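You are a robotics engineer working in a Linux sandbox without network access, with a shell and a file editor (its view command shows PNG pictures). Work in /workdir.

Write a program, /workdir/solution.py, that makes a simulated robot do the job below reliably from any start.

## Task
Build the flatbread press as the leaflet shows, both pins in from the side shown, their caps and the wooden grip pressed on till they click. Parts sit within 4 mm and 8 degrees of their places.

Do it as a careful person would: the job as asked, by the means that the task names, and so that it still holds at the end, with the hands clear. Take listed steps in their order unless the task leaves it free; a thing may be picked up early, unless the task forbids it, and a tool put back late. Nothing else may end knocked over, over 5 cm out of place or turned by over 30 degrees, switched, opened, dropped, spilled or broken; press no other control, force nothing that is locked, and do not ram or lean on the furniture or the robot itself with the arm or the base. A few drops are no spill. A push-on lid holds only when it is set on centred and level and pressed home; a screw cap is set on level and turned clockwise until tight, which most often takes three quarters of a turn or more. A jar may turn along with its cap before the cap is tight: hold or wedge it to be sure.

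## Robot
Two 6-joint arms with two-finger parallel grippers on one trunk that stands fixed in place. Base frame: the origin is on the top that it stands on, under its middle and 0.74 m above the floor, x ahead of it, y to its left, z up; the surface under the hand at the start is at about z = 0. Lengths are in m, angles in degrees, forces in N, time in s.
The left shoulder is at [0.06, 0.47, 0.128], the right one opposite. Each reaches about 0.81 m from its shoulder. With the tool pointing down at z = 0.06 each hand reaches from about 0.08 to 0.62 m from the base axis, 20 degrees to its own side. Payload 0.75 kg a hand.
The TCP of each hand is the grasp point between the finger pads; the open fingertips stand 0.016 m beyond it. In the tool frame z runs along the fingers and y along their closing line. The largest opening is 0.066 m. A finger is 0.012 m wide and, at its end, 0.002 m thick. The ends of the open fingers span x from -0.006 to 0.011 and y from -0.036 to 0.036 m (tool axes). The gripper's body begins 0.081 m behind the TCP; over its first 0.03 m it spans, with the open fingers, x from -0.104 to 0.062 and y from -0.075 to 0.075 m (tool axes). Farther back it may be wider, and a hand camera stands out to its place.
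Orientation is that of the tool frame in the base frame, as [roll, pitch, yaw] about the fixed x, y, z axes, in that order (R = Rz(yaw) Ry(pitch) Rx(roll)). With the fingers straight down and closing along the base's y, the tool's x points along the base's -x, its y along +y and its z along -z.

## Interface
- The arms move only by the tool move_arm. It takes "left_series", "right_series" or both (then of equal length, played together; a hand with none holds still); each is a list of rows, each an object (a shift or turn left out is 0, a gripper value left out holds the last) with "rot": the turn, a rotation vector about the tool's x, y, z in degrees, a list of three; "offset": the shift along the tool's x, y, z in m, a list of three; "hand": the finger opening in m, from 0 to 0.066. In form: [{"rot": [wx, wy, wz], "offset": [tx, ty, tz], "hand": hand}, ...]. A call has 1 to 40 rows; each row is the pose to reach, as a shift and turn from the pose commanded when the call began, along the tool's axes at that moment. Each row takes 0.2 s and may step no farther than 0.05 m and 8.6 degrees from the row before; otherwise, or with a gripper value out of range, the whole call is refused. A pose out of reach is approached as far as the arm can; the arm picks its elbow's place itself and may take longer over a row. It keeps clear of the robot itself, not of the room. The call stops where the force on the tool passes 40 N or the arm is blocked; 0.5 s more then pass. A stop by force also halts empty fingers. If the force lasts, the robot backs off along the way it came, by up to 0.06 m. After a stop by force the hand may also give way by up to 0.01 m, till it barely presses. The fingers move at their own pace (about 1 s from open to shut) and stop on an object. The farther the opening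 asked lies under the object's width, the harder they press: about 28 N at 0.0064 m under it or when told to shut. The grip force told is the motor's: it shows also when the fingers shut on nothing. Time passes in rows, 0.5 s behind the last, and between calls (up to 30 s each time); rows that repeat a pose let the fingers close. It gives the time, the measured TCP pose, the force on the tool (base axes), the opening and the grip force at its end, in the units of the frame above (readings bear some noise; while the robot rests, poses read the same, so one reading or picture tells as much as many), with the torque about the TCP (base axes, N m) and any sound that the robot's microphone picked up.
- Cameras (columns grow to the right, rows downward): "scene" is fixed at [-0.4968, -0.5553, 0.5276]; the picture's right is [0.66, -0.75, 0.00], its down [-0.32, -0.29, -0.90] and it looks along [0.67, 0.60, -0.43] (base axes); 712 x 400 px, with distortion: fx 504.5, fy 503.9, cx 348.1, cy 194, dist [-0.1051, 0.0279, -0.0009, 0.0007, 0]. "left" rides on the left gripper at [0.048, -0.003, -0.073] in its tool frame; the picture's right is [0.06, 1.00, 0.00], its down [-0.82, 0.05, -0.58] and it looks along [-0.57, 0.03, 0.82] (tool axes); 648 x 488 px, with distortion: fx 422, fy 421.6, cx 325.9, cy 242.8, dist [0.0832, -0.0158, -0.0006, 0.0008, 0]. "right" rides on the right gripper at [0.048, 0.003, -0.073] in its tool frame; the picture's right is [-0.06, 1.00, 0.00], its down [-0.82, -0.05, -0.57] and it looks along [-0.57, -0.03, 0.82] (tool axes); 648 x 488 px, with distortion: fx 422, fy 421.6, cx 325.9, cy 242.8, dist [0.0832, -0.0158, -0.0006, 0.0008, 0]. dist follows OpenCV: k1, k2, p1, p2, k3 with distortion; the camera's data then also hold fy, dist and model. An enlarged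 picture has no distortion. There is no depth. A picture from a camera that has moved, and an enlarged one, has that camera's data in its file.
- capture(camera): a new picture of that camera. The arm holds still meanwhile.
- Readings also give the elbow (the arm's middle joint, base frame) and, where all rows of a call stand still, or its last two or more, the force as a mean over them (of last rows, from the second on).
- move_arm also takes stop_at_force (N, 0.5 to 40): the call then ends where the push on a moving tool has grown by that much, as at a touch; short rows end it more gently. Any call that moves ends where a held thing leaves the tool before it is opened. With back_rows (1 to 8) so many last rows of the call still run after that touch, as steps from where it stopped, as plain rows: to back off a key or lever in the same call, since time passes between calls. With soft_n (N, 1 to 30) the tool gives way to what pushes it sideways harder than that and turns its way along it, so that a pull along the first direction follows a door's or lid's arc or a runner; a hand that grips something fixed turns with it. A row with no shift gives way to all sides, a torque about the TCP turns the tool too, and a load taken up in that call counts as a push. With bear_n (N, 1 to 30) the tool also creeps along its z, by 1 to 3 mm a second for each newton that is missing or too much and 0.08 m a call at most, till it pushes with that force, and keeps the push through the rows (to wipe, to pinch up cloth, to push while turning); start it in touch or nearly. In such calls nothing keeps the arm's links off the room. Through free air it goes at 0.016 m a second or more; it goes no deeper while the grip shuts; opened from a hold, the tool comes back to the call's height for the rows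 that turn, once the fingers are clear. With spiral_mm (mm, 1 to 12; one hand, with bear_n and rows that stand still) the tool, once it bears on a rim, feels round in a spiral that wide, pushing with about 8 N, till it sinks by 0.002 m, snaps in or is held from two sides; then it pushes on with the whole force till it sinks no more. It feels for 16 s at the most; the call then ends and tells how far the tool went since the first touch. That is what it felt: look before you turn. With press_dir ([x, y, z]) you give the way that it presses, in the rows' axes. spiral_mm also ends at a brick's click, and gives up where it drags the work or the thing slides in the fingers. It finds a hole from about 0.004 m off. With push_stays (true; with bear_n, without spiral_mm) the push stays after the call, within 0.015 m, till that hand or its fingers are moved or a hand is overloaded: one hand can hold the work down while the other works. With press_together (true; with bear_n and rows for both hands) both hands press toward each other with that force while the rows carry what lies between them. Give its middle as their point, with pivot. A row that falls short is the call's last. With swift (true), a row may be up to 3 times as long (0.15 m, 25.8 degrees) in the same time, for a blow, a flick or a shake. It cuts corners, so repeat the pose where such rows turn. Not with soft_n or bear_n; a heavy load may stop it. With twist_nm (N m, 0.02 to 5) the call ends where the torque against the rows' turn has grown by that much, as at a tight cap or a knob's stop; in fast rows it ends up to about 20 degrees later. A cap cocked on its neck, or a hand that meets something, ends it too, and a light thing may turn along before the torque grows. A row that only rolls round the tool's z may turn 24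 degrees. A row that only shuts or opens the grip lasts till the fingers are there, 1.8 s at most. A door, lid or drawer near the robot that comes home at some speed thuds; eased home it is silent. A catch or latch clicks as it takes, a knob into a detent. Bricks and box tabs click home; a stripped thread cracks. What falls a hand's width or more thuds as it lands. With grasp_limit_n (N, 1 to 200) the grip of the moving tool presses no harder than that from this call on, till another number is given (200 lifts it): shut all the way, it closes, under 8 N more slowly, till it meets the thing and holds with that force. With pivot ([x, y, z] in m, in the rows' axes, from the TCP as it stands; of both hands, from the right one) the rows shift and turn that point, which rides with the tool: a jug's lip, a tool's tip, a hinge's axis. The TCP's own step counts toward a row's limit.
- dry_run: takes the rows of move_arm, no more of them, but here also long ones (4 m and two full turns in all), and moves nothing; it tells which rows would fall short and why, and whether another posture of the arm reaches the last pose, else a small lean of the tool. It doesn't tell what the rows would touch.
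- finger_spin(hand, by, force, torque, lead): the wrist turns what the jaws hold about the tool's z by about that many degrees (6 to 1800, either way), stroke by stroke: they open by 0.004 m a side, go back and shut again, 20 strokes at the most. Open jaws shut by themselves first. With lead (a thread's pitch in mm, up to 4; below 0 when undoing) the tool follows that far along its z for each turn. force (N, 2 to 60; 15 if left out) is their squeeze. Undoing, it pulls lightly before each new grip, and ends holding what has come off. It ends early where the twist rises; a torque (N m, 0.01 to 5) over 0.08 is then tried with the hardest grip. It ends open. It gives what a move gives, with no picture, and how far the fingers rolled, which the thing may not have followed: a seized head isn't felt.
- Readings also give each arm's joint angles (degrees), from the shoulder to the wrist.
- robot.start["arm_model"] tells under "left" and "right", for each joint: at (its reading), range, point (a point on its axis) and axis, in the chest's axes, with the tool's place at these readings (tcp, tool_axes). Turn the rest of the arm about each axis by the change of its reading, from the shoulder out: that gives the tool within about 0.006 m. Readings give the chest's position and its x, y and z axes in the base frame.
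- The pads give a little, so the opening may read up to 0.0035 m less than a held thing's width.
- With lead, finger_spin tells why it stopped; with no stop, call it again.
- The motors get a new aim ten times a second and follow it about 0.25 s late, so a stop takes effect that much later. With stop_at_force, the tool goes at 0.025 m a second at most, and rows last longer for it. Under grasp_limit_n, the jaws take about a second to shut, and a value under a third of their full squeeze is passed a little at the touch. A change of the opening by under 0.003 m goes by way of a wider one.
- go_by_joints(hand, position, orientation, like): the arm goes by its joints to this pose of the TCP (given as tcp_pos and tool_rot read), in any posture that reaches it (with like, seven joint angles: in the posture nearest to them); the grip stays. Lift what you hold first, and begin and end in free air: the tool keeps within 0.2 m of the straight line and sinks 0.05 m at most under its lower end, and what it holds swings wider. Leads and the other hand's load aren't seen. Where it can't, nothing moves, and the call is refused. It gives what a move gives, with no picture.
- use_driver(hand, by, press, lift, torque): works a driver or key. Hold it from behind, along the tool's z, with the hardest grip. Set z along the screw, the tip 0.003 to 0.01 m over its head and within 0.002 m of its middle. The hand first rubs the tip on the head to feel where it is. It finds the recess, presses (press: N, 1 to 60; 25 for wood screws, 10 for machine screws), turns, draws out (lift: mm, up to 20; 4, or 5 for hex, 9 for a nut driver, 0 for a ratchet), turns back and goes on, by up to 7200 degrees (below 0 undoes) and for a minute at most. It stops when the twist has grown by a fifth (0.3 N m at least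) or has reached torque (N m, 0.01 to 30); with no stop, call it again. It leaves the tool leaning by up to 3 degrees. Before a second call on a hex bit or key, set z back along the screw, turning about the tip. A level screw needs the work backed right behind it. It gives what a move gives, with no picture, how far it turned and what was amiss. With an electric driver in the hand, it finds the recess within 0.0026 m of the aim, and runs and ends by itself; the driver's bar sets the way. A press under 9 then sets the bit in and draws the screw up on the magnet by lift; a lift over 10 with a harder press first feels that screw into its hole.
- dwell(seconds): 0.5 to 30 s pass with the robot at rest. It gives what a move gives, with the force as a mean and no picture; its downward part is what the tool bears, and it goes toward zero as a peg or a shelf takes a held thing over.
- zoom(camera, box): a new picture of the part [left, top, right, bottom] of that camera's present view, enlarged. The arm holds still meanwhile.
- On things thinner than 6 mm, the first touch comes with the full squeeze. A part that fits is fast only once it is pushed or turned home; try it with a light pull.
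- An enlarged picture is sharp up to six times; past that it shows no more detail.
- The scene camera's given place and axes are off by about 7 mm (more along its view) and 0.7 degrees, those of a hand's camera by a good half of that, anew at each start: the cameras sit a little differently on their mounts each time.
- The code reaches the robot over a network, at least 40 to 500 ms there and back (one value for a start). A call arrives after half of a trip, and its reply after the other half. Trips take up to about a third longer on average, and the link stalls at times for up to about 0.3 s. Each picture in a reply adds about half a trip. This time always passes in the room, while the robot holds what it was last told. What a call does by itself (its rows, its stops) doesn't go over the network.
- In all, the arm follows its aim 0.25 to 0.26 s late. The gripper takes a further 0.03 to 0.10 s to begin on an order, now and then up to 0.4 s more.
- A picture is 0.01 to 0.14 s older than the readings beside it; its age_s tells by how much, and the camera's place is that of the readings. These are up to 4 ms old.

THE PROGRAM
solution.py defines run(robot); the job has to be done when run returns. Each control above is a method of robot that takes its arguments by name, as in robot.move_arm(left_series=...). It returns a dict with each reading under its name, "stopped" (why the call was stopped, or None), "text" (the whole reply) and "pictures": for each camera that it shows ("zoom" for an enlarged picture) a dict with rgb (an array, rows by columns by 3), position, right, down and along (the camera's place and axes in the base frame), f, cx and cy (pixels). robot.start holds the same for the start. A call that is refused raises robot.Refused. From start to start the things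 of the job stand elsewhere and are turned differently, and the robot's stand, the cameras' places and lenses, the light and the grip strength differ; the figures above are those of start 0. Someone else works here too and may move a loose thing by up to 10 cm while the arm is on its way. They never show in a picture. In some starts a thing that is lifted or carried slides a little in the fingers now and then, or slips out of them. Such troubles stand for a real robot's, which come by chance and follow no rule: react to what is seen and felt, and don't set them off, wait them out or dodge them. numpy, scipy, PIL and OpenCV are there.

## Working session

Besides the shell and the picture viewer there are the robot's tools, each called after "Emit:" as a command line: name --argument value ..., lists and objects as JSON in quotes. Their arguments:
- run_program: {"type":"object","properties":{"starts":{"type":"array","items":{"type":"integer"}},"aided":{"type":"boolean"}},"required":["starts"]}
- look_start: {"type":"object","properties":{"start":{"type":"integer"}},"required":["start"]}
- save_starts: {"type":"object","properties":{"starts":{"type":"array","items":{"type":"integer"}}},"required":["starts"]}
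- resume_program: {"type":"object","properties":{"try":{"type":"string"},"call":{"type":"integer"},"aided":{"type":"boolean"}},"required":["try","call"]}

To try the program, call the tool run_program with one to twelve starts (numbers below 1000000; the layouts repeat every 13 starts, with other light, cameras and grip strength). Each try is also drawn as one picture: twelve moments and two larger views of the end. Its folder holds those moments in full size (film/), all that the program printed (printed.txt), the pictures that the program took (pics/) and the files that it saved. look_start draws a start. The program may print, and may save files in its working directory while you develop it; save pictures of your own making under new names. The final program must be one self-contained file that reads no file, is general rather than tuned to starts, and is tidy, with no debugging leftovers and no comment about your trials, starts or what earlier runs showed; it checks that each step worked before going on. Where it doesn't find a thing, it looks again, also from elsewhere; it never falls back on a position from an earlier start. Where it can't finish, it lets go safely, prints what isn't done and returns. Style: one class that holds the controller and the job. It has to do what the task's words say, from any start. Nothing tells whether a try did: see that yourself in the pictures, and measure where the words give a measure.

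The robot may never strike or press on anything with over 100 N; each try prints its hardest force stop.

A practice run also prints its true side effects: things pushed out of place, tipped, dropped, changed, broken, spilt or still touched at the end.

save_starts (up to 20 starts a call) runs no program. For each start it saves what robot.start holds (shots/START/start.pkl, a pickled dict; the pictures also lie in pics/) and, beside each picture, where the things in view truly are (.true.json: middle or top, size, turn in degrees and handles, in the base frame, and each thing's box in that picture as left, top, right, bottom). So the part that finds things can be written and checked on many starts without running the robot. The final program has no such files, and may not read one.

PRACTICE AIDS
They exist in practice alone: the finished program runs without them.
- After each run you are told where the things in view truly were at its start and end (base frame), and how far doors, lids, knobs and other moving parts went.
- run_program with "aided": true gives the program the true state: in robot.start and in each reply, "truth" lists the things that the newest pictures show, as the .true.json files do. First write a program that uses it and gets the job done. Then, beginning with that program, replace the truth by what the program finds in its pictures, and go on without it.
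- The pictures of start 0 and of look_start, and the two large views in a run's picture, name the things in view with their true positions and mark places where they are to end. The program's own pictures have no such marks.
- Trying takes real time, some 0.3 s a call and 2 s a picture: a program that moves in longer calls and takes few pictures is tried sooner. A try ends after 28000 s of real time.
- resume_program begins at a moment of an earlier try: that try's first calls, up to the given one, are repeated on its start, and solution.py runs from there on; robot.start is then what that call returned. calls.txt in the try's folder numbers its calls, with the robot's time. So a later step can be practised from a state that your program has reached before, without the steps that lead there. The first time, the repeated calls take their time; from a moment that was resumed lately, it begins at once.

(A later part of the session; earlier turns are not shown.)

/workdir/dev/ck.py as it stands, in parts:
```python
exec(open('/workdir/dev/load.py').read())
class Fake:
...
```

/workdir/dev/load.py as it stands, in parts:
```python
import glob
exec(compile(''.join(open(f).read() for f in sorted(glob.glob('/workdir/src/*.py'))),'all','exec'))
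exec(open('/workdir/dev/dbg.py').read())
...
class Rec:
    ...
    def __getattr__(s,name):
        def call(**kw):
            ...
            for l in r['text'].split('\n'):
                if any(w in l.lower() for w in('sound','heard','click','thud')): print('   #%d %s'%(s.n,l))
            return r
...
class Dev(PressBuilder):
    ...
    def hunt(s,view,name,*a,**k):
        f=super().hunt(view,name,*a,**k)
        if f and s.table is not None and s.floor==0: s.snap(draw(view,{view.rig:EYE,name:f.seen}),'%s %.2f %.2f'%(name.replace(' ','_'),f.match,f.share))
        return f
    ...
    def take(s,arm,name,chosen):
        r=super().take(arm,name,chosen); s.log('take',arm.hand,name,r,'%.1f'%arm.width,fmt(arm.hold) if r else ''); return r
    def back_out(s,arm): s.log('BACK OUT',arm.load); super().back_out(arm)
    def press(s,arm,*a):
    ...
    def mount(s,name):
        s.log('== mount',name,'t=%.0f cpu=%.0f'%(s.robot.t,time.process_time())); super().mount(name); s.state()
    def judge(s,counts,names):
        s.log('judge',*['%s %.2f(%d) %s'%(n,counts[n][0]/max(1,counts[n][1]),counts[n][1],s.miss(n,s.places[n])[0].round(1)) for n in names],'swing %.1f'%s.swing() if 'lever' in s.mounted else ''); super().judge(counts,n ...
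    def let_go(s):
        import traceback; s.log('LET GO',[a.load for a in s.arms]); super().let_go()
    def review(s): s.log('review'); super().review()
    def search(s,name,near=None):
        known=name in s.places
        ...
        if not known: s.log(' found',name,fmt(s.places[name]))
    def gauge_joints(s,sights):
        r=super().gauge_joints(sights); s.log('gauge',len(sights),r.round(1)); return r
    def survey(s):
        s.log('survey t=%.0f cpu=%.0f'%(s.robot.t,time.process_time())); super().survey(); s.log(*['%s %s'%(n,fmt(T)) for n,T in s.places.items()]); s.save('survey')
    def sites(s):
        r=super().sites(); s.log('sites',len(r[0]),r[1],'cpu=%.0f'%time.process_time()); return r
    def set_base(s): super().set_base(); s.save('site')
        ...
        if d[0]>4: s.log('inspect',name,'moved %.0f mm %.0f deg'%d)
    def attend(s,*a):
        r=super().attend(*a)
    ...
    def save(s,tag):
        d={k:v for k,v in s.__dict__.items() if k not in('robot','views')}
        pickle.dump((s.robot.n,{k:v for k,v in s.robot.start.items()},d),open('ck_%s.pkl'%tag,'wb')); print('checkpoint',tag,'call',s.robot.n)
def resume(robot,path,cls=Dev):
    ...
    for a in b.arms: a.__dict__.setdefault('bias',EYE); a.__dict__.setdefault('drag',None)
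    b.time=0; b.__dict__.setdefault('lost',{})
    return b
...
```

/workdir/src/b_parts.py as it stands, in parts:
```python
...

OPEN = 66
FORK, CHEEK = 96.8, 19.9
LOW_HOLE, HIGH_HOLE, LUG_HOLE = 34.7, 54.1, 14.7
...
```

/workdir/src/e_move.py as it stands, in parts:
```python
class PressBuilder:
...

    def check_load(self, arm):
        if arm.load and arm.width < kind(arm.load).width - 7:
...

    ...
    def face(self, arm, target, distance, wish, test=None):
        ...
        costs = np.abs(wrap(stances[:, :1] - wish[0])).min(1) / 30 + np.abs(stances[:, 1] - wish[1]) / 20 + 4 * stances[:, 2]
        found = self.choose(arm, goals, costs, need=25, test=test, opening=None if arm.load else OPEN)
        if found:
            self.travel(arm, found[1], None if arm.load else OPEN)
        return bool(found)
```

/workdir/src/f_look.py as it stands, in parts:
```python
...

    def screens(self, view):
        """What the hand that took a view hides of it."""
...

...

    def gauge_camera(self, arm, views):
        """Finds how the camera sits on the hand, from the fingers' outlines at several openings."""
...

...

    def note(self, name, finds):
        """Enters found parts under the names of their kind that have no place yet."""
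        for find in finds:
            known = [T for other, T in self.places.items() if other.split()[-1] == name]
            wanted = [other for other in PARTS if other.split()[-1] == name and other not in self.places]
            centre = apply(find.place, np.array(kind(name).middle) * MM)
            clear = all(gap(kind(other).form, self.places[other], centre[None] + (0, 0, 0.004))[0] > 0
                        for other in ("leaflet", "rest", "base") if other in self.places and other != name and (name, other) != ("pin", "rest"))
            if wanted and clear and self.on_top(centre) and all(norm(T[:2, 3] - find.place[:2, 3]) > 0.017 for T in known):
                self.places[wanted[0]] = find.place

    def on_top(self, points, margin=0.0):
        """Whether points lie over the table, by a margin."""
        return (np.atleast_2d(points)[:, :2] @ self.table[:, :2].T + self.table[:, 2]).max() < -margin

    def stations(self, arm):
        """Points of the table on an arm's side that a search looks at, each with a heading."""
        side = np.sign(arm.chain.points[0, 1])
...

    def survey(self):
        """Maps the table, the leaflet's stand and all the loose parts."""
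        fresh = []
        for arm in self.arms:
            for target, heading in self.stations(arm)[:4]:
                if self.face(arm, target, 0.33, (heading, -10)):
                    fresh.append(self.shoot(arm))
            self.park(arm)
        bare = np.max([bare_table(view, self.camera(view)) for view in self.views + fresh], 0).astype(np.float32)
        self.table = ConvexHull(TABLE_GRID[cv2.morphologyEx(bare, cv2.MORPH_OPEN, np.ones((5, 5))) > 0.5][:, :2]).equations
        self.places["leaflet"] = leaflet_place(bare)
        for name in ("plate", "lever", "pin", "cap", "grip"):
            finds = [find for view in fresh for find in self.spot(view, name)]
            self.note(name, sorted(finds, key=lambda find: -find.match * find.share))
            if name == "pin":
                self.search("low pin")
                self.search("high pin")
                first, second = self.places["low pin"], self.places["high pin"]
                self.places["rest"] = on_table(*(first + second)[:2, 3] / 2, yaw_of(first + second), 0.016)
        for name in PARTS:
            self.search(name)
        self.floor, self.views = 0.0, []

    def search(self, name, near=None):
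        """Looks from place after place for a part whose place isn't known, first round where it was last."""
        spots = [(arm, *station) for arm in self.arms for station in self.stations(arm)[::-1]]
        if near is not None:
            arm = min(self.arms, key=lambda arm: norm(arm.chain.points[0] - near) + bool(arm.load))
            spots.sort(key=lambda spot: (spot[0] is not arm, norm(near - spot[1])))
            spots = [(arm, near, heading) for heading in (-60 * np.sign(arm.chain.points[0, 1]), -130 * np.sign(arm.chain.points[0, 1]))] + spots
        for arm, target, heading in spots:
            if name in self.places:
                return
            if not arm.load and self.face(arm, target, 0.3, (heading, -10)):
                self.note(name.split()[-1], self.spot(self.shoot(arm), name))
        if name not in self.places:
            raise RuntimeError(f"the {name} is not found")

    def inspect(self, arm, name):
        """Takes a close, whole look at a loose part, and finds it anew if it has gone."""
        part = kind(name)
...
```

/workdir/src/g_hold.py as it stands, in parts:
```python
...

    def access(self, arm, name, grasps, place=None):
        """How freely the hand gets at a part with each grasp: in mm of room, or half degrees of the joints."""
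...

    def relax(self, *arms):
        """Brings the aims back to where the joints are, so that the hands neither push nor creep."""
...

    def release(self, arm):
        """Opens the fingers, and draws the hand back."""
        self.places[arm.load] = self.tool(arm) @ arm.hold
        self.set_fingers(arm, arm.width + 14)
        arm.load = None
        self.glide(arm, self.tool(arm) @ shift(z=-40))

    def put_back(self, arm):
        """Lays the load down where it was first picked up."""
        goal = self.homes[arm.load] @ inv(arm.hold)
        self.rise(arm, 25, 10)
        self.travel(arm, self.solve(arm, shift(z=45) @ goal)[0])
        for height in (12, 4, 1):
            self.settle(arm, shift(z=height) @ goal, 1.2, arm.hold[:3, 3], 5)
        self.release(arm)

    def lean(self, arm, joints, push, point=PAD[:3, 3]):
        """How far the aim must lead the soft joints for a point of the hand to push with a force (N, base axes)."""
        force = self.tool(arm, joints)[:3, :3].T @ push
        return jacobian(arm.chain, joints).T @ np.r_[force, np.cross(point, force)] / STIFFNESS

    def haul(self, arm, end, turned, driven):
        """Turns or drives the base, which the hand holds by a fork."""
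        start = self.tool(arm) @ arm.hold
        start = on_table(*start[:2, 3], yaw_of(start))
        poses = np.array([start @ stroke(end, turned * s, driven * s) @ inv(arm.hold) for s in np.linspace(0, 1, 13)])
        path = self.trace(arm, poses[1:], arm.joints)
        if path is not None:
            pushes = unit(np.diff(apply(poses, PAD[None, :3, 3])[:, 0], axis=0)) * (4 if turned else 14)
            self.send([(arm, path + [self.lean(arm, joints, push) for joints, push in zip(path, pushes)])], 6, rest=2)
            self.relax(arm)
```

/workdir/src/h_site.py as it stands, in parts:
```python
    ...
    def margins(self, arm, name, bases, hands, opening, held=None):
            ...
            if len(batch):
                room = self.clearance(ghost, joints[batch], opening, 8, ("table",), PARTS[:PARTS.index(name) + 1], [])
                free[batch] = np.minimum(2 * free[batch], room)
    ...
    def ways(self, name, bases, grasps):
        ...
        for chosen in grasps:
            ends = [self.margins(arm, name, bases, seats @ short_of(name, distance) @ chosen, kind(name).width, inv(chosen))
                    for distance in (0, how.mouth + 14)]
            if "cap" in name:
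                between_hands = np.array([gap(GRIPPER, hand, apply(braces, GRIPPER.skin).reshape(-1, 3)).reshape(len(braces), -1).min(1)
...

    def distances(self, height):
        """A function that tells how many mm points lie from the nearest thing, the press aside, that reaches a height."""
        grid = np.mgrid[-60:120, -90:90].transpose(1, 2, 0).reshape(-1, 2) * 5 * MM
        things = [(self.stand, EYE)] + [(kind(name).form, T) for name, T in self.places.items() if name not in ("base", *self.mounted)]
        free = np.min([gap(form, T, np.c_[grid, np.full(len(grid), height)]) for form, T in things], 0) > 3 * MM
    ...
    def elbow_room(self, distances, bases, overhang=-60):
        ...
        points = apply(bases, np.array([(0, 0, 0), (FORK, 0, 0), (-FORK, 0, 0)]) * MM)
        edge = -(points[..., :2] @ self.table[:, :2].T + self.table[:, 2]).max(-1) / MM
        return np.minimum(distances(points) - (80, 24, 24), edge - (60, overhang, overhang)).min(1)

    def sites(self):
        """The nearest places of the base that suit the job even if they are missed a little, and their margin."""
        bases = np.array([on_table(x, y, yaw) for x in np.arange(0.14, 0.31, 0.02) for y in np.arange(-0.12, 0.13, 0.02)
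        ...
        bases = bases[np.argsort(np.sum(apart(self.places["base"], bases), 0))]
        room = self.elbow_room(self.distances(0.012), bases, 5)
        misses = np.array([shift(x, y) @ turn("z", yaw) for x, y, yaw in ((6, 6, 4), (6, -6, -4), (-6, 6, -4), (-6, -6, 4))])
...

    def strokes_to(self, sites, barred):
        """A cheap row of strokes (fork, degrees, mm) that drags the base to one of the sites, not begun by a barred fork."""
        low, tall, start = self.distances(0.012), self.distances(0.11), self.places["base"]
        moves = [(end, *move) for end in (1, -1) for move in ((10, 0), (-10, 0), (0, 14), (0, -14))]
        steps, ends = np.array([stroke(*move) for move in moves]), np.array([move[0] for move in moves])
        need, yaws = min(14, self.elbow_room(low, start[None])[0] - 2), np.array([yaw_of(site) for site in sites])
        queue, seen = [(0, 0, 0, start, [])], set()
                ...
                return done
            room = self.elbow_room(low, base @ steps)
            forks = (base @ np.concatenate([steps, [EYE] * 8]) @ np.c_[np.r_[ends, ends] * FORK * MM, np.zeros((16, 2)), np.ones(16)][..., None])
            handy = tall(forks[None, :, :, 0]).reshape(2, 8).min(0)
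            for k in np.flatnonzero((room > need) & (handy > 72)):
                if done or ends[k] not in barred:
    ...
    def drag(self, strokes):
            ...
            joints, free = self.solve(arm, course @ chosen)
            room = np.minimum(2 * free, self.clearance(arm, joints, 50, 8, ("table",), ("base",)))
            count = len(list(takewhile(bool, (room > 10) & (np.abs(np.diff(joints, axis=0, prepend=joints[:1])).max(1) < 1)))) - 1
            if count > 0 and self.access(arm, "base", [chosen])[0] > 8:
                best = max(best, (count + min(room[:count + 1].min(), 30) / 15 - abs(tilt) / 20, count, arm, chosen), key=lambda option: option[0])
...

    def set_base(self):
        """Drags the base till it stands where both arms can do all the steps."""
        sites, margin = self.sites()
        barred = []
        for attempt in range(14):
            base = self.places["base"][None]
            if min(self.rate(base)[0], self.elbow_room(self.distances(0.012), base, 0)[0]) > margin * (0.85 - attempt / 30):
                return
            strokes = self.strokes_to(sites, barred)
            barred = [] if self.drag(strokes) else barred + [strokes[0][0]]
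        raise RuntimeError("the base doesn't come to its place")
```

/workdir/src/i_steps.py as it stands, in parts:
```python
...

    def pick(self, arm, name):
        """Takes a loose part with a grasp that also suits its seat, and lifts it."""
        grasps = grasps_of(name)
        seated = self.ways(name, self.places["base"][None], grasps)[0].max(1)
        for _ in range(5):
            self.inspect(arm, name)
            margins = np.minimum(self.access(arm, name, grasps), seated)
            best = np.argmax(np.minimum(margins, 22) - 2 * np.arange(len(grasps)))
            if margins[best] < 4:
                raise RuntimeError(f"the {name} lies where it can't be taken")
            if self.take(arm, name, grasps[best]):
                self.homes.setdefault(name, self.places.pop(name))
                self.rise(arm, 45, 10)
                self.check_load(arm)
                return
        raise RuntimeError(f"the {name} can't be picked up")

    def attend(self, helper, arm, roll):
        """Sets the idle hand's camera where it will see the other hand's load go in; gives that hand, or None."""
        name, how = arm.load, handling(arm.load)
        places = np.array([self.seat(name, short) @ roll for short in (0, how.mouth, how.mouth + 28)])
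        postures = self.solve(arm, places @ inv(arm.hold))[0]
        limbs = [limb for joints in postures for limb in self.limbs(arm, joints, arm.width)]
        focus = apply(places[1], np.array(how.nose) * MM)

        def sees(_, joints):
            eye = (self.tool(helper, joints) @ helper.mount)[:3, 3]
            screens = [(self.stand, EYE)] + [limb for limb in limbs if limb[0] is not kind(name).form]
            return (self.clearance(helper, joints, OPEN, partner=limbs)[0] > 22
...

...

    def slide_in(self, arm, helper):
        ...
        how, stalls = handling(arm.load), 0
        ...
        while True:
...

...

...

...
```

```bash
cd /workdir; cat > /tmp/ed.py <<'EOF'
def sub(path, old, new, count=1):
    s=open(path).read()
    assert s.count(old)>=1, (path, old[:60])
    assert count!=1 or s.count(old)==1, ('many', path, old[:60])
    open(path,'w').write(s.replace(old,new))
def cut(path, first, last, new):
    s=open(path).read()
    a=s.index(first); b=s.index(last,a) if last else len(s)
    open(path,'w').write(s[:a]+new+s[b:])
G,P,A,V,M,L,H,S,I=['/workdir/src/'+n+'.py' for n in 'a_geom b_parts c_arm d_vision e_move f_look g_hold h_site i_steps'.split()]
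EOF
python3 - <<'EOF'
exec(open('/tmp/ed.py').read())
sub(M,'''    def check_load(self, arm):''','''    def reach(self, arm, goal, opening=None):
        joints, free = self.solve(arm, goal)
        if free < 0:
            raise RuntimeError(f"the {arm.hand} hand can't reach where it has to go")
        self.travel(arm, joints, opening)

    def check_load(self, arm):''')
sub(L,'''        found = self.choose(arm, goals, costs, need=25, test=test, opening=None if arm.load else OPEN)
        if found:
            self.travel(arm, found[1], None if arm.load else OPEN)
        return bool(found)
''','''        posture = self.choose(arm, goals, costs, need=25, test=test, opening=OPEN)
        if posture is not None:
            self.travel(arm, posture, OPEN)
        return posture is not None
''')
cut(L,'    def screens(self, view):','    def gauge_camera(','''    def figure(self, name):
        """The shape that is looked for: the base with all that is mounted on it, and the rest with its pins."""
        return press_shape(tuple(self.mounted)) if name == "base" and self.mounted else FULL_REST if name == "rest" else kind(name).form

    def hunt(self, view, name, place, turns, radius, loose=spread(1, 0.25), least=0.3, about=None):
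        """Seeks a thing near a place in a view, turned about a point of it by any of the angles and shifted by up to a radius in mm.

        Gives the share of its outline that is in sight and that matches, and its pose as seen from the hand and in the room.
        """
        part, form, tool, best = kind(name), self.figure(name), self.tool(view.arm, view.joints), None
        about = np.array(part.middle) * MM if about is None else about
        scale = view.focal[0] * MM / max(apply(inv(tool @ view.mount) @ place, about)[2], 0.05)
        grain = max(1 / scale, np.clip(part.size / 80, 0.7, 2.5))
        maps, fingers = edge_maps(view, grain * scale), finger_shape(round(view.width))
        view.bodies, screens = [(name, form, None), (view.rig, fingers, 1.5 * MM)], [(fingers, inv(view.mount), 1.5 * MM)]
        ties = [(view.rig, None, tool, loose)]
        tipped = (1, 1, 5, 1, 12, 1) if "pin" in name and name in self.strayed else 1
        for reach in (radius, 4 * grain):
            camera, centre, scored = tool @ view.mount, apply(place, about), []
            for angle in turns:
                guess = pose(centre) @ turn("z", angle) @ pose(-centre) @ place
                edge = outline(form, view, inv(camera) @ guess, screens, 100)
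                if edge.share > least:
                    slide, score = best_slide(maps, grain * scale, [edge], reach * scale)
                    moved = onto_level(view, camera, project(view, apply(inv(camera), centre)) + slide, centre[2])[0][0]
                    scored.append((score * edge.share ** 0.3, pose(moved - centre) @ guess))
            starts = []
            for angle in (0, 160, 9, 9):
                starts += [guess for _, guess in sorted(scored, key=lambda entry: -entry[0])
                           if all(apart(guess, other)[1] > angle for other in starts)][:1]
            for guess in starts:
                fit = fit_poses({view.rig: camera @ inv(view.mount), name: guess}, [view],
                                ties + [(name, None, guess, lying(guess) * tipped)], np.array([4, 2.5, 1.5, 0.8]) * grain)
                seen = inv(fit.poses[view.rig]) @ fit.poses[name]
                share = outline(form, view, inv(view.mount) @ seen, screens).share
                find = Bag(match=match(fit, view, name), share=share, worth=match(fit, view, name) * share ** 0.2,
                           seen=seen, place=self.tool(view.arm, view.joints) @ seen, eye=self.camera(view)[:3, 3])
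                if best is None or find.worth > best.worth:
                    best, tool, place = find, fit.poses[view.rig], fit.poses[name]
            if best is None or best.match < 0.35:
                break
        return best

    def seek(self, view, name, place, radius, loose=spread(1, 0.25)):
        """A good find of a thing near a place, however it is turned and, if it has strayed, however it lies; or None."""
        part = kind(name)
        starts = [on_table(*place[:2, 3], yaw_of(place)) @ rest for rest in part.rests] if name in self.strayed else [place]
        finds = [self.hunt(view, name, start, range(0, 360, 4 if part.size > 80 else 10), radius, loose) for start in starts]
        return max((find for find in finds if find and find.match > part.match and find.share > 0.55),
                   key=lambda find: find.worth, default=None)

    def spot(self, view, name, loose=spread(1, 0.25)):
        """All the finds of a kind of thing in a view, wherever they are, the best first."""
        part = kind(name)
        spots = patches(view, self.camera(view), part)
        if name == "base" and self.mounted:
            spots += patches(view, self.camera(view), kind("plate"))
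        finds = [self.seek(view, name, on_table(x, y, 0) @ shift(-part.middle[0]) @ part.rests[0], 6 + part.size / 6, loose)
                 for x, y, _ in spots]
        return sorted(filter(None, finds), key=lambda find: -find.worth)

''')
cut(L,'    def note(self, name, finds):','    def stations(','''    def note(self, name, finds):
        """Takes the first of the finds that no known thing accounts for or stands before as a thing's place."""
        apart_from = self.mounted if name == "base" else ["rest"] if "pin" in name else []
        things = [(self.stand, EYE)] + [(kind(other).form, T) for other, T in self.places.items() if other not in apart_from]
        alike = [T for other, T in self.places.items() if kind(other) is kind(name)]
        for find in finds:
            top = apply(shift(z=4) @ find.place, np.array([kind(name).middle]) * MM)
            if (self.inland(top)[0] > 0 and all(norm(T[:2, 3] - find.place[:2, 3]) > 17 * MM for T in alike)
                    and not any(hidden(form, apply(inv(T), find.eye), apply(inv(T), top))[0] for form, T in things)):
                self.places[name] = find.place
                return

    def inland(self, points):
        """How many mm points lie within the table's edge."""
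        return -(points[..., :2] @ self.table[:, :2].T + self.table[:, 2]).max(-1) / MM

''')
cut(L,'    def survey(self):',None,'''    def survey(self):
        """Maps the table and the leaflet's stand, and notes the things that it sees on the way."""
        fresh = []
        for arm in self.arms:
            for target, heading in self.stations(arm)[:4]:
                if self.face(arm, target, 0.33, (heading, -10)):
                    fresh.append(self.shoot(arm))
            self.park(arm)
        bare = np.max([bare_table(view, self.camera(view)) for view in self.views + fresh], 0).astype(np.float32)
        self.table = ConvexHull(TABLE_GRID[cv2.morphologyEx(bare, cv2.MORPH_OPEN, np.ones((5, 5))) > 0.5][:, :2]).equations
        self.places["leaflet"], self.views = leaflet_place(bare), []
        for names in (["rest"], ["plate"], ["lever"], ["low cap", "high cap"], ["grip"]):
            finds = sorted((find for view in fresh for find in self.spot(view, names[0])), key=lambda find: -find.match * find.share)
            for name in names:
                self.note(name, finds)

    def search(self, name):
        """Looks from place after place for a thing whose place isn't known, first round where it was last."""
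        spots = [(arm, *station) for arm in self.arms for station in self.stations(arm)[::-1]]
        if name in self.strayed:
            near = self.strayed[name]
            arm = min(self.arms, key=lambda arm: norm(arm.chain.points[0] - near))
            spots.sort(key=lambda spot: (spot[0] is not arm, norm(near - spot[1])))
            spots = [(arm, near, heading * np.sign(arm.chain.points[0, 1])) for heading in (-60, -130, 20)] + spots
        for arm, target, heading in spots:
            if name not in self.places and not arm.load and self.face(arm, target, 0.3, (heading + 11 * self.mishaps, -10)):
                self.note(name, self.spot(self.shoot(arm), name))
        if name not in self.places:
            raise RuntimeError(f"the {name} is not found")

    def find_parts(self):
        """Makes sure that each part has a known place; of the pins, the one that is easier to get at is used first."""
        self.search("rest")
        if self.floor:
            foot = self.worker("low pin").chain.points[0]
            grooves = sorted((self.places["rest"] @ groove for groove in GROOVES), key=lambda T: norm(T[:3, 3] - foot))
            self.places["high pin"], self.places["low pin"] = grooves
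        for name in PARTS:
            self.search(name)
        self.floor = 0.0

    def inspect(self, arm, name):
        """Takes a close, whole look at a part, and finds it anew if it has gone."""
        part = kind(name)
        lens = make_view(self.robot.start["pictures"][arm.hand], arm.hand, arm.mount)
        for attempt in range(6):
            place = self.places[name]
            centre = apply(place, np.array(part.middle) * MM)

            def whole(joints):
                camera = inv(self.tool(arm, joints) @ arm.mount)
                screens = [(finger_shape(OPEN), inv(arm.mount), 4 * MM), (self.stand, camera, 0)]
                return outline(part.form, lens, camera @ place, screens, 80).share > (0.97 if attempt < 3 else 0.8)

            across = 90 if part.size > 100 else 0
            heading = min((yaw_of(place) + across + flip + 25 * (attempt % 3) * (-1) ** attempt for flip in (0, 180)),
                          key=lambda h: abs(wrap(h + 70 * np.sign(arm.chain.points[0, 1]))))
            if not self.face(arm, centre, 0.16 + part.size * 0.45 * MM, (heading, 5), whole):
                continue
            view = self.shoot(arm, centre, part.size + 55)
            find = self.seek(view, name, place, 14 + part.size / 8)
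            if find is None:
                self.strayed[name] = centre * (1, 1, 0)
                del self.places[name]
                self.search(name)
                continue
            self.places[name] = find.place
            if name == "base":
                self.places.update({other: find.place @ SEATS[other] for other in self.mounted})
            if name.split()[-1] in ("cap", "grip"):
                bored = shows_bore(view, find.seen, np.max(part.form.skin[:, 0]) / MM)
                if bored is None:
                    continue
                if (bored > 4) != ((inv(find.seen) @ view.mount)[0, 3] > 0):
                    self.places[name] = find.place @ turn("z", 180)
            if find.share > 0.78:
                return
        raise RuntimeError(f"the {name} can't be made out")
''')
cut(H,'    def access(self','    def relax(','''    def access(self, arm, name, grasps, place):
        """How freely the empty hand gets at a part with each grasp: in mm of room, or half degrees of the joints."""
        hands = np.concatenate([place @ grasps, place @ grasps @ BACK])
        joints, free = self.solve(arm, hands)
        skip = (name, "base", *self.mounted) if name in ("base", *self.mounted) else (name,)
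        room = self.clearance(Bag(**{**vars(arm), "load": None}), joints, kind(name).width + PLAY_OF_GRASP, 6, skip, [])
        off_foot = norm(apply(hands, [(0, 0, -0.1)])[:, 0] - arm.chain.points[0] + (0, 0, 0.03), axis=1) / MM - 158
        return np.min([2 * free, room, np.maximum(off_foot, 5)], 0).reshape(2, -1).min(0)

    def best_grasp(self, arm, name, grasps, costs, limits):
        """Of grasps with their costs and the margins that they leave later on, the best that the arm can do and its spin; or None."""
        spins = handling(name).spins
        options = np.array([turn("x", spin) @ chosen for chosen in grasps for spin in spins])
        margins = np.minimum(self.access(arm, name, options, self.places[name]), np.repeat(limits, len(spins)))
        for k in np.argsort(np.add.outer(costs, np.minimum(np.abs(spins), 25) / 5).ravel() - np.minimum(margins, 22)):
            hand = self.places[name] @ options[k]
            nearer_foot = pose(unit((arm.chain.points[0] - hand[:3, 3]) * (1, 1, 0)) * 4 * MM) @ hand
            if margins[k] > 4 and self.allowed(arm, self.solve(arm, [hand @ BACK, nearer_foot])[0]):
                return options[k], turn("x", spins[k % len(spins)])
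        return None

    def take(self, arm, name, chosen):
        """Closes the fingers on a part that stands or lies still; tells whether it was there and is held."""
        part, pads = kind(name), apply(chosen, PAD[:3, 3])
        self.reach(arm, self.places[name] @ chosen @ BACK, OPEN)
        self.settle(arm, self.places[name] @ chosen @ BACK, 3)
        view = self.shoot(arm, apply(self.places[name], pads), min(part.size + 30, 130))
        find = self.hunt(view, name, self.places[name], (-6, -3, 0, 3, 6), 9, least=0.1, about=pads)
        if not find or find.match < part.match:
            return False
        self.places[name], hand, arm.opening = find.place, find.place @ chosen, part.width + PLAY_OF_GRASP
        self.settle(arm, hand @ shift(z=-26), 1.5)
        if self.glide(arm, hand @ shift(z=-3), 6, rest=2):
            self.settle(arm, hand, 0.8, tries=4)
        if apart(self.tool(arm), hand)[0] < 5:
            hold = inv(self.tool(arm)) @ find.place
            self.set_fingers(arm, 0)
            if abs(arm.width - part.width + 1) < 3.5:
                arm.load, arm.hold = name, shift(y=-apply(hold, pads)[1] / MM) @ hold
                return True
            self.set_fingers(arm, part.width + PLAY_OF_GRASP)
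        self.glide(arm, self.tool(arm) @ BACK)
        return False

''')
cut(H,'    def release(self','    def lean(','''    def release(self, arm):
        """Opens the fingers, and draws the hand back."""
        self.places[arm.load] = self.tool(arm) @ arm.hold
        self.set_fingers(arm, arm.width + PLAY_OF_GRASP + 1)
        arm.load = None
        self.glide(arm, self.tool(arm) @ BACK)

    def free_spots(self, name, near):
        """Places on the bare table where a part would lie well apart from all else, the nearest first."""
        spots = np.array([on_table(x, y, yaw) for x in np.arange(0.06, 0.36, 0.03) for y in np.arange(-0.33, 0.34, 0.03)
                          for yaw in range(0, 360, 30)]) @ kind(name).rests[0]
        skins = apply(spots, kind(name).form.skin)
        spots = spots[np.minimum(self.distances(0.012)(skins), self.inland(skins)).min(1) > 30]
        distance, angle = apart(near, spots)
        return list(spots[np.argsort(distance + angle / 3)])

    def put_down(self, arm):
        """Lays the load down where it was picked up, or else on a free spot from which it is easily taken."""
        name, home = arm.load, [self.homes[arm.load]] if arm.load in self.homes else []
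        self.rise(arm, 25, 10)
        for spot in home + self.free_spots(name, self.tool(arm) @ arm.hold):
            goal, easy = spot @ inv(arm.hold), home and spot is home[0]
            if self.access(arm, name, inv(arm.hold)[None], spot)[0] > (2 if easy else 10) and (
                    easy or self.access(arm, name, grasps_of(name), spot).max() > 18):
                self.reach(arm, shift(z=45) @ goal)
                for height in (12, 4, 1):
                    self.settle(arm, shift(z=height) @ goal, 1.2, arm.hold[:3, 3], 5)
                self.check_load(arm)
                self.release(arm)
                self.strayed[name] = apply(spot, np.array(kind(name).middle) * MM) * (1, 1, 0)
                return
        raise RuntimeError(f"there is no room to lay the {name} down")

''')
sub(H,'''        path = self.trace(arm, poses[1:], arm.joints)
        if path is not None:
''','''        path = self.trace(arm, poses[1:])
        if len(path):
''')
s=open(H).read().replace('PLAY_OF_GRASP','SPARE'); open(H,'w').write(s)
sub(P,'''OPEN = 66
''','''OPEN, SPARE = 66, 13    # the fingers' widest opening, and how much wider than a part they come down on it
''')
# site
sub(S,'room = self.clearance(ghost, joints[batch], opening, 8, ("table",), PARTS[:PARTS.index(name) + 1], [])','room = self.clearance(ghost, joints[batch], opening, 8, PARTS[:PARTS.index(name) + 1], [])')
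sub(S,'''            ends = [self.margins(arm, name, bases, seats @ short_of(name, distance) @ chosen, kind(name).width, inv(chosen))
                    for distance in (0, how.mouth + 14)]
''','''            ends = [self.margins(arm, name, bases, seats @ hand, kind(name).width, inv(chosen))
                    for hand in (chosen, short_of(name, how.mouth + 24) @ chosen, chosen @ BACK)]
''')
sub(S,'''    def distances(self, height):
        """A function that tells how many mm points lie from the nearest thing, the press aside, that reaches a height."""''','''    def distances(self, height, skip=()):
        """A function that tells how many mm points lie from the nearest thing that reaches a height."""''')
sub(S,'if name not in ("base", *self.mounted)]','if name not in skip]')
sub(S,'''        edge = -(points[..., :2] @ self.table[:, :2].T + self.table[:, 2]).max(-1) / MM
        return np.minimum(distances(points) - (80, 24, 24), edge - (60, overhang, overhang)).min(1)
''','''        return np.minimum(distances(points) - (80, 24, 24), self.inland(points) - (60, overhang, overhang)).min(1)
''')
sub(S,'''    def sites(self):
''','''    def sites(self, low):
''')
sub(S,'room = self.elbow_room(self.distances(0.012), bases, 5)','room = self.elbow_room(low, bases, 5)')
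sub(S,'''    def strokes_to(self, sites, barred):''','''    def strokes_to(self, sites, low, tall, barred):''')
sub(S,'''        low, tall, start = self.distances(0.012), self.distances(0.11), self.places["base"]
        moves = [(end, *move) for end in (1, -1) for move in ((10, 0), (-10, 0), (0, 14), (0, -14))]
        steps, ends = np.array([stroke(*move) for move in moves]), np.array([move[0] for move in moves])
''','''        start, forks = self.places["base"], (-1,) if "low pin" in self.mounted else (1, -1)
        moves = [(end, *move) for end in forks for move in ((10, 0), (-10, 0), (0, 14), (0, -14))]
        steps, ends = np.array([stroke(*move) for move in moves]), np.array([move[0] for move in moves])
        held = np.array([[apply(T, (end * FORK * MM, 0, 0)) for end, T in zip(ends, poses)] for poses in (steps, [EYE] * len(steps))])
''')
sub(S,'''            room = self.elbow_room(low, base @ steps)
            forks = (base @ np.concatenate([steps, [EYE] * 8]) @ np.c_[np.r_[ends, ends] * FORK * MM, np.zeros((16, 2)), np.ones(16)][..., None])
            handy = tall(forks[None, :, :, 0]).reshape(2, 8).min(0)
''','''            room, handy = self.elbow_room(low, base @ steps), tall(apply(base, held)).min(0)
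''')
sub(S,'self.clearance(arm, joints, 50, 8, ("table",), ("base",)))','self.clearance(arm, joints, 50, 8, ("base", *self.mounted)))')
sub(S,'self.access(arm, "base", [chosen])[0] > 8','self.access(arm, "base", chosen[None], course[0])[0] > 8')
cut(S,'    def set_base(self):',None,'''    def set_base(self):
        """Drags the base till it stands where both arms can do all the steps that are left; with parts on it, only if it must."""
        low, tall = (self.distances(height, ("base", *self.mounted)) for height in (0.012, 0.11))
        sites, margin, barred = None, 22, []
        for attempt in range(14):
            base = self.places["base"][None]
            rating = min(self.rate(base)[0], self.elbow_room(low, base, 0)[0])
            if "lever" in self.mounted or rating > (5 if self.mounted else margin * (0.85 - attempt / 30)):
                return
            if sites is None:
                sites, margin = self.sites(low)
            else:
                strokes = self.strokes_to(sites, low, tall, barred)
                barred = [] if self.drag(strokes) else barred + [strokes[0][0]]
        raise RuntimeError("the base doesn't come to its place")
''')
# steps
cut(I,'    def pick(self','    def attend(','''    def pick(self, arm, name):
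        """Lifts a part with a grasp that also suits its seat; one that lies awkwardly is first laid down elsewhere."""
        suited = grasps_of(name)
        seated = self.ways(name, self.places["base"][None], suited)[0].max(1)
        if seated.max() <= 4:
            raise RuntimeError(f"the press stands where the {name} can't be mounted")
        others = np.array([grasp(handling(name).pads, heading, tilt) for tilt in (0, 20, -20, 45, -45) for heading in (0, 180)])
        for _ in range(6):
            self.inspect(arm, name)
            direct = self.best_grasp(arm, name, suited, 2 * np.arange(len(suited)), seated)
            choice = direct or self.best_grasp(arm, name, others, np.arange(len(others)), np.full(len(others), 22))
            if choice is None:
                raise RuntimeError(f"the {name} lies where it can't be taken")
            chosen, spin = choice
            if self.take(arm, name, chosen):
                arm.hold, place = arm.hold @ spin, self.places.pop(name) @ spin
                self.strayed.pop(name, None)
                if name in self.mounted:
                    self.mounted.remove(name)
                    self.askew = False
                elif direct:
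                    self.homes.setdefault(name, place)
                self.rise(arm, 45, 10)
                self.check_load(arm)
                if direct:
                    return
                self.put_down(arm)
        raise RuntimeError(f"the {name} can't be picked up")

''')
sub(I,'def sees(_, joints):','def sees(joints):')
sub(I,'how.mouth, how.mouth + 28)])','how.mouth, how.mouth + 24)])')
cut(I,'    def slide_in(self','    def back_out(','''    def slide_in(self, arm, helper):
        """Leads the lined-up load in by small steps; tells whether it got far enough."""
        how, stalls = handling(arm.load), 0
        seen = self.miss(arm.load, self.tool(arm) @ arm.hold)[1]
        self.nudge(arm, how.mouth - 2, how.nose)
        for _ in range(24):
            short = self.look(arm, helper)[1]
            stalls, seen = stalls + 1 if short > min(seen - 1.5, how.mouth - 0.7) else 0, short
            if short < (how.enough if stalls else how.stop + 1) or self.snapped:
                return True
            if stalls > 2:
                break
            for _ in range(1 if stalls else 2):
                aim = max(short - 3.7, how.stop)
                short = self.nudge(arm, aim, how.nose if short > how.mouth - 1 else how.tail)[1]
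                if short > aim + 1.2 or short < how.stop + 1:
                    break
        return False

''')
sub(I,'self.clearance(arm, joints, NARROW, 12, (pin,))','self.clearance(arm, joints, NARROW, 12, (pin,))')
sub(I,'''    def press(self, arm, forces''','''    def push_in(self, pin):
        """Pushes a pin in that stands too far out for its cap."""
        arm = self.worker(pin)
        self.brace(arm, pin)
        self.glide(arm, pose(self.seat(pin)[:3, 0] * -0.02) @ self.tool(arm))
        self.watch(arm, self.places[pin][:3, 3], 110, None, [pin])
        self.park(arm)

    def press(self, arm, forces''')
cut(I,'    def mount(self, name):',None,'''    def insert(self, arm, helper, roll):
        """Lines the load up and leads it in, backing out for a new try where it sticks."""
        name = arm.load
        self.reach(arm, self.seat(name, handling(name).mouth + 24) @ roll @ inv(arm.hold))
        for attempt in range(4):
            if self.line_up(arm, helper, roll) and self.slide_in(arm, helper):
                return
            between_cheeks = "pin" in name and 33 < self.miss(name, self.tool(arm) @ arm.hold)[1] < 46
            self.back_out(arm)
            if between_cheeks and attempt:
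                self.askew = True
                break
        raise RuntimeError(f"the {name} doesn't go in")

    def mount(self, name):
        """Brings one part to its seat, leaves it there, and checks it."""
        arm, how, mate = self.worker(name), handling(name), MATES[name][0]
        idle, laid, self.snapped = self.other(arm), name in ("plate", "lever"), False
        arm.bias = idle.bias = EYE
        if "cap" in name and self.miss(mate, self.places[mate])[1] > 5:
            self.push_in(mate)
        self.pick(arm, name)
        margins = self.ways(name, self.places["base"][None], [inv(arm.hold)])[0, 0]
        roll = turn("x", how.rolls[np.argmax(np.minimum(margins, 24) - np.abs(how.rolls) / 8)])
        helper = self.attend(idle, arm, roll)
        self.insert(arm, helper, roll)
        if laid:
            self.centre(arm, helper, how.stop, (0.8, 1.2, 9))
            self.nudge(arm, 0, how.nose)
            self.centre(arm, helper, 0, (0.55, 1.5, 9))
        elif "cap" in name:
            self.relax(arm)
            self.press(arm, (3, 6, 8, 10, 12, 14, 16, 18), idle, self.brace(idle, mate))
        elif name == "grip":
            self.press(arm, (1, 2, 3, 4, 5, 6, 8, 10, 12))
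            self.straighten(arm, helper)
        self.check_load(arm)
        self.release(arm)
        self.mounted.append(name)
        self.judge(self.watch(arm, apply(self.seat(name), np.array(how.tail) * MM), 110, helper, [name]))
        self.askew = laid and (np.abs(self.miss(name, self.places[name])[0]) > np.array((1, 3, 2)) + 0.15 * self.mishaps).any()
        self.park(arm)
        self.park(idle)
        if self.askew:
            raise RuntimeError(f"the {name}'s hole isn't in line with the fork's")

    # ------------------------------------------------------------ checking and setting right

    def judge(self, counts):
        """Strikes the last part off the mounted ones if pictures show that it is gone; it holds all the earlier ones in."""
        name = self.mounted[-1]
        hits, total = counts[name]
        if total > 15 and hits < 0.3 * total:
            self.strayed[name], self.askew = self.places.pop(self.mounted.pop())[:3, 3] * (1, 1, 0), False
            raise RuntimeError(f"the {name} isn't in its seat")

    def review(self):
        """Looks at the press anew from end to end."""
        arm = self.worker("plate")
        self.inspect(arm, "base")
        arm.bias = self.other(arm).bias = EYE
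        for end, names in ((-FORK, ("high cap", "high pin", "lever")), (FORK + 15, ("grip", "low cap", "low pin", "lever", "plate"))):
            names, focus = [name for name in names if name in self.mounted], apply(self.places["base"], (end * MM, 0, 0.05))
            if names and self.face(arm, focus, 0.2, (yaw_of(self.places["base"]) + np.array((0, 180)), -25)):
                counts = self.watch(arm, focus, 150, None, names)
                if self.mounted[-1] in names:
                    self.judge(counts)
        self.park(arm)

    def finish(self):
        """Checks the whole press, and swings its lever back to the middle if it has shifted."""
        arm, grasps = self.worker("grip"), grasps_of("grip")
        for _ in range(3):
            self.review()
            if abs(self.swing()) < 2:
                return
            if self.take(arm, "grip", grasps[self.access(arm, "grip", grasps, self.places["grip"]).argmax()]):
                self.mounted.remove("grip")
                self.snapped = True
                self.straighten(arm, None)
                self.release(arm)
                self.mounted.append("grip")
            self.park(arm)

    def let_go(self):
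        """Frees both hands without harm to the parts, and parks them."""
        for arm in sorted(self.arms, key=lambda arm: bool(arm.load)):
            self.check_load(arm)
            name = arm.load
            if name == "base" or name and self.snapped:
                self.release(arm)
                self.mounted += [name] * (name != "base")
            elif name:
                if norm(self.miss(name, self.tool(arm) @ arm.hold)[0]) < handling(name).mouth + 8:
                    self.back_out(arm)
                self.put_down(arm)
            elif self.clearance(arm, arm.joints)[0] < 15:
                self.glide(arm, self.tool(arm) @ BACK)
            self.park(arm)

    def work(self):
        """Does all that is left of the job."""
        if self.table is None:
            self.calibrate()
            self.survey()
        self.find_parts()
        if self.mishaps:
            self.review()
        self.set_base()
        for name in PARTS[len(self.mounted) + 1 - self.askew:]:
            self.mount(name)
        self.finish()

    def tries(self, *steps):
        """Takes some steps, and tells whether they went without a mishap."""
        try:
            for step in steps:
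                step()
        except (RuntimeError, np.linalg.LinAlgError, self.robot.Refused) as trouble:
            print(f"Trouble: {trouble}.")
            self.mishaps += 1
            return False
        return True

    def build(self):
        """Does the whole job; after a mishap it frees the hands, looks at everything anew and goes on from there."""
        if self.tries(self.work) or any(self.tries(self.let_go, self.work) for _ in range(10)):
            print("The press is built.")
        else:
            any(self.tries(self.let_go) for _ in range(3))
            print("Not done:", ", ".join(PARTS[len(self.mounted) + 1:]) or "the last check")
''')
EOF
python3 - <<'EOF'
exec(open('/tmp/ed.py').read())
D='/workdir/dev/load.py'
sub(D,"if any(w in l.lower() for w in('sound','heard','click','thud')): print('   #%d %s'%(s.n,l))","if any(w in l.lower() for w in('sound','heard','click','thud','out of reach')) or name=='dry_run' and 'short' in l: print('   #%d %s %s'%(s.n,name,l[:150]))")
cut(D,"    def judge(s,counts,names):","    def let_go(",'''    def judge(s,counts):
        s.log('judge',*['%s %.2f(%d) %s'%(n,counts[n][0]/max(1,counts[n][1]),counts[n][1],s.miss(n,s.places[n])[0].round(1)) for n in s.mounted[-2:]],'swing %.1f'%s.swing() if 'lever' in s.mounted else ''); super().judge(counts)
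    def put_down(s,arm): n=arm.load; s.log('PUT DOWN',n); super().put_down(arm); s.log(' at',fmt(s.places[n]))
    def push_in(s,pin): s.log('PUSH IN',pin); super().push_in(pin)
    def best_grasp(s,arm,name,*a):
        r=super().best_grasp(arm,name,*a); s.log('grasp',name,fmt(s.places[name]),r and fmt(r[0])); return r
''')
cut(D,"    def search(s,name,near=None):","    def gauge_joints(",'''    def search(s,name):
        known=name in s.places
        if not known: s.log('SEARCH',name,s.strayed.get(name))
        super().search(name)
        if not known: s.log(' found',name,fmt(s.places[name]))
    def find_parts(s):
        first=s.floor; super().find_parts()
        if first: s.log(*['%s %s'%(n,fmt(T)) for n,T in s.places.items()]); s.save('survey')
''')
sub(D,"super().survey(); s.log(*['%s %s'%(n,fmt(T)) for n,T in s.places.items()]); s.save('survey')","super().survey()")
sub(D,'''    def sites(s):
        r=super().sites()''','''    def sites(s,low):
        r=super().sites(low)''')
sub(D,"super().mount(name); s.state()","s.save(name.replace(' ','_')); super().mount(name); s.state()")
sub(D,"b.time=0; b.__dict__.setdefault('lost',{})","[b.__dict__.setdefault(k,v) for k,v in dict(strayed={},mishaps=0,askew=False).items()]")
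sub(D,"; print('checkpoint',tag,'call',s.robot.n)","")
sub(D,"s.log('take',arm.hand,name,r,'%.1f'%arm.width,fmt(arm.hold) if r else '')","s.log('take',arm.hand,name,r,'%.1f'%arm.width,'m=%.2f'%s.last_find,fmt(arm.hold) if r else '')")
sub(D,"        f=super().hunt(view,name,*a,**k)\n","        f=super().hunt(view,name,*a,**k); s.last_find=f.match if f else 0\n")
EOF
cd /workdir; python3 -c "
exec(open('/workdir/dev/ck.py').read())
print('ok', len(FULL_REST.core))"
```

```text
ok 3496Traceback (most recent call last):
  File "<stdin>", line 9, in <module>
  File "<string>", line 3, in sub
AssertionError: ('/workdir/src/f_look.py', '        found = self.choose(arm, goals, costs, need=25, test')
```

```bash
cd /workdir; grep -n "def face" -A14 src/*.py | cut -c1-170; ls -t /tmp/bash_jobs.*/ | head -3; d=$(ls -td /tmp/bash_jobs.*/*/ | sed -n 2p); ls -la $d
```

```text
src/e_move.py:269:    def face(self, arm, target, distance, wish, test=None):
src/e_move.py-270-        """Brings the hand's camera to look at a point, from about a wished (heading or headings, tilt)."""
src/e_move.py-271-        stances = np.array(list(product(range(-180, 180, 15), (-25, -10, 5, 20, 35), (1, 1.25))))
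src/e_move.py-272-        ray = apply(arm.mount, [(0, -0.18 * far * distance, far * distance) for far in stances[:, 2]])
src/e_move.py-273-        goals = np.array([pose(target) @ pointing(heading, tilt) @ pose(-point) for (heading, tilt, _), point in zip(stances, ray)])
src/e_move.py-274-        costs = np.abs(wrap(stances[:, :1] - wish[0])).min(1) / 30 + np.abs(stances[:, 1] - wish[1]) / 20 + 4 * stances[:, 2]
src/e_move.py-275-        found = self.choose(arm, goals, costs, need=25, test=test, opening=None if arm.load else OPEN)
src/e_move.py-276-        if found:
src/e_move.py-277-            self.travel(arm, found[1], None if arm.load else OPEN)
src/e_move.py-278-        return bool(found)
9283ef0669fa
total 40
drwxr-xr-x  9 agent agent 4096 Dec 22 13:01 .
drwxr-xr-x 22 root  root  4096 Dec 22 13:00 ..
drwxr-xr-x  3 agent agent 4096 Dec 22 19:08 dev
drwxr-xr-x  4 agent agent 4096 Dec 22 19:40 old
drwxr-xr-x  2 agent agent 4096 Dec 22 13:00 pics
drwxr-xr-x 63 agent agent 4096 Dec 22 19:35 runs
drwxr-xr-x 15 agent agent 4096 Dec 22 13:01 shots
-rw-r--r--  1 agent agent   86 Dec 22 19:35 solution.py
drwxr-xr-x  2 agent agent 4096 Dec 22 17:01 src
drwxr-xr-x  3 agent agent 4096 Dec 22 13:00 start0
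```

```bash
cd /workdir; head -3 src/f_look.py; grep -n "^    def " src/f_look.py src/g_hold.py src/h_site.py src/i_steps.py | cut -c1-70 | tr '\n' ';'
```

```text
    def camera(self, view):
        return self.tool(view.arm, view.joints) @ view.mount
src/f_look.py:2:    def camera(self, view):;src/f_look.py:5:    def screens(self, view):;src/f_look.py:9:    def hunt(self, view, name, place, turns, radius, l;src/f_look.py:46:    def spot(self, view, name, loose=spread(1, 0.25));src/f_look.py:55:    def gauge_camera(self, arm, views):;src/f_look.py:71:    def gauge_joints(self, sights):;src/f_look.py:84:    def look_for_base(self, arm, round_):;src/f_look.py:101:    def calibrate(self):;src/f_look.py:126:    def note(self, name, finds):;src/f_look.py:137:    def on_top(self, points, margin=0.0):;src/f_look.py:141:    def stations(self, arm):;src/f_look.py:148:    def survey(self):;src/f_look.py:171:    def search(self, name, near=None):;src/f_look.py:186:    def inspect(self, arm, name):;src/g_hold.py:2:    def watch(self, arm, focus, span, helper=None, sub;src/g_hold.py:35:    def fit_scene(self, poses, views, ties, groups):;src/g_hold.py:64:    def access(self, arm, name, grasps, place=None):;src/g_hold.py:72:    def take(self, arm, name, chosen):;src/g_hold.py:95:    def relax(self, *arms):;src/g_hold.py:99:    def release(self, arm):;src/g_hold.py:106:    def put_back(self, arm):;src/g_hold.py:115:    def lean(self, arm, joints, push, point=PAD[:3, ;src/g_hold.py:120:    def haul(self, arm, end, turned, driven):;src/h_site.py:4:    def worker(self, name):;src/h_site.py:9:    def margins(self, arm, name, bases, hands, opening;src/h_site.py:19:    def ways(self, name, bases, grasps):;src/h_site.py:36:    def rate(self, bases, least=0):;src/h_site.py:46:    def distances(self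, height):;src/h_site.py:54:    def elbow_room(self, distances, bases, overhang=-;src/h_site.py:60:    def sites(self):;src/h_site.py:79:    def strokes_to(self, sites, barred):;src/h_site.py:106:    def drag(self, strokes):;src/h_site.py:129:    def set_base(self):;src/i_steps.py:4:    def seat(self, name, short=0):;src/i_steps.py:8:    def miss(self, name, place):;src/i_steps.py:14:    def pick(self, arm, name):;src/i_steps.py:31:    def attend(self, helper, arm, roll):;src/i_steps.py:51:    def look(self, arm, helper, span=85):;src/i_steps.py:59:    def nudge(self, arm, short, point):;src/i_steps.py:65:    def centre(self, arm, helper, short, sight):;src/i_steps.py:77:    def line_up(self, arm, helper, roll):;src/i_steps.py:90:    def slide_in(self, arm, helper):;src/i_steps.py:108:    def back_out(self, arm):;src/i_steps.py:114:    def brace(self, arm, pin):;src/i_steps.py:137:    def press(self, arm, forces, backer=None, tip=N;src/i_steps.py:156:    def swing(self):;src/i_steps.py:160:    def straighten(self, arm, helper):;src/i_steps.py:170:    def mount(self, name):;src/i_steps.py:203:    def judge(self, counts, names):;src/i_steps.py:214:    def review(self):;src/i_steps.py:243:    def let_go(self):;src/i_steps.py:261:    def build(self):;
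```

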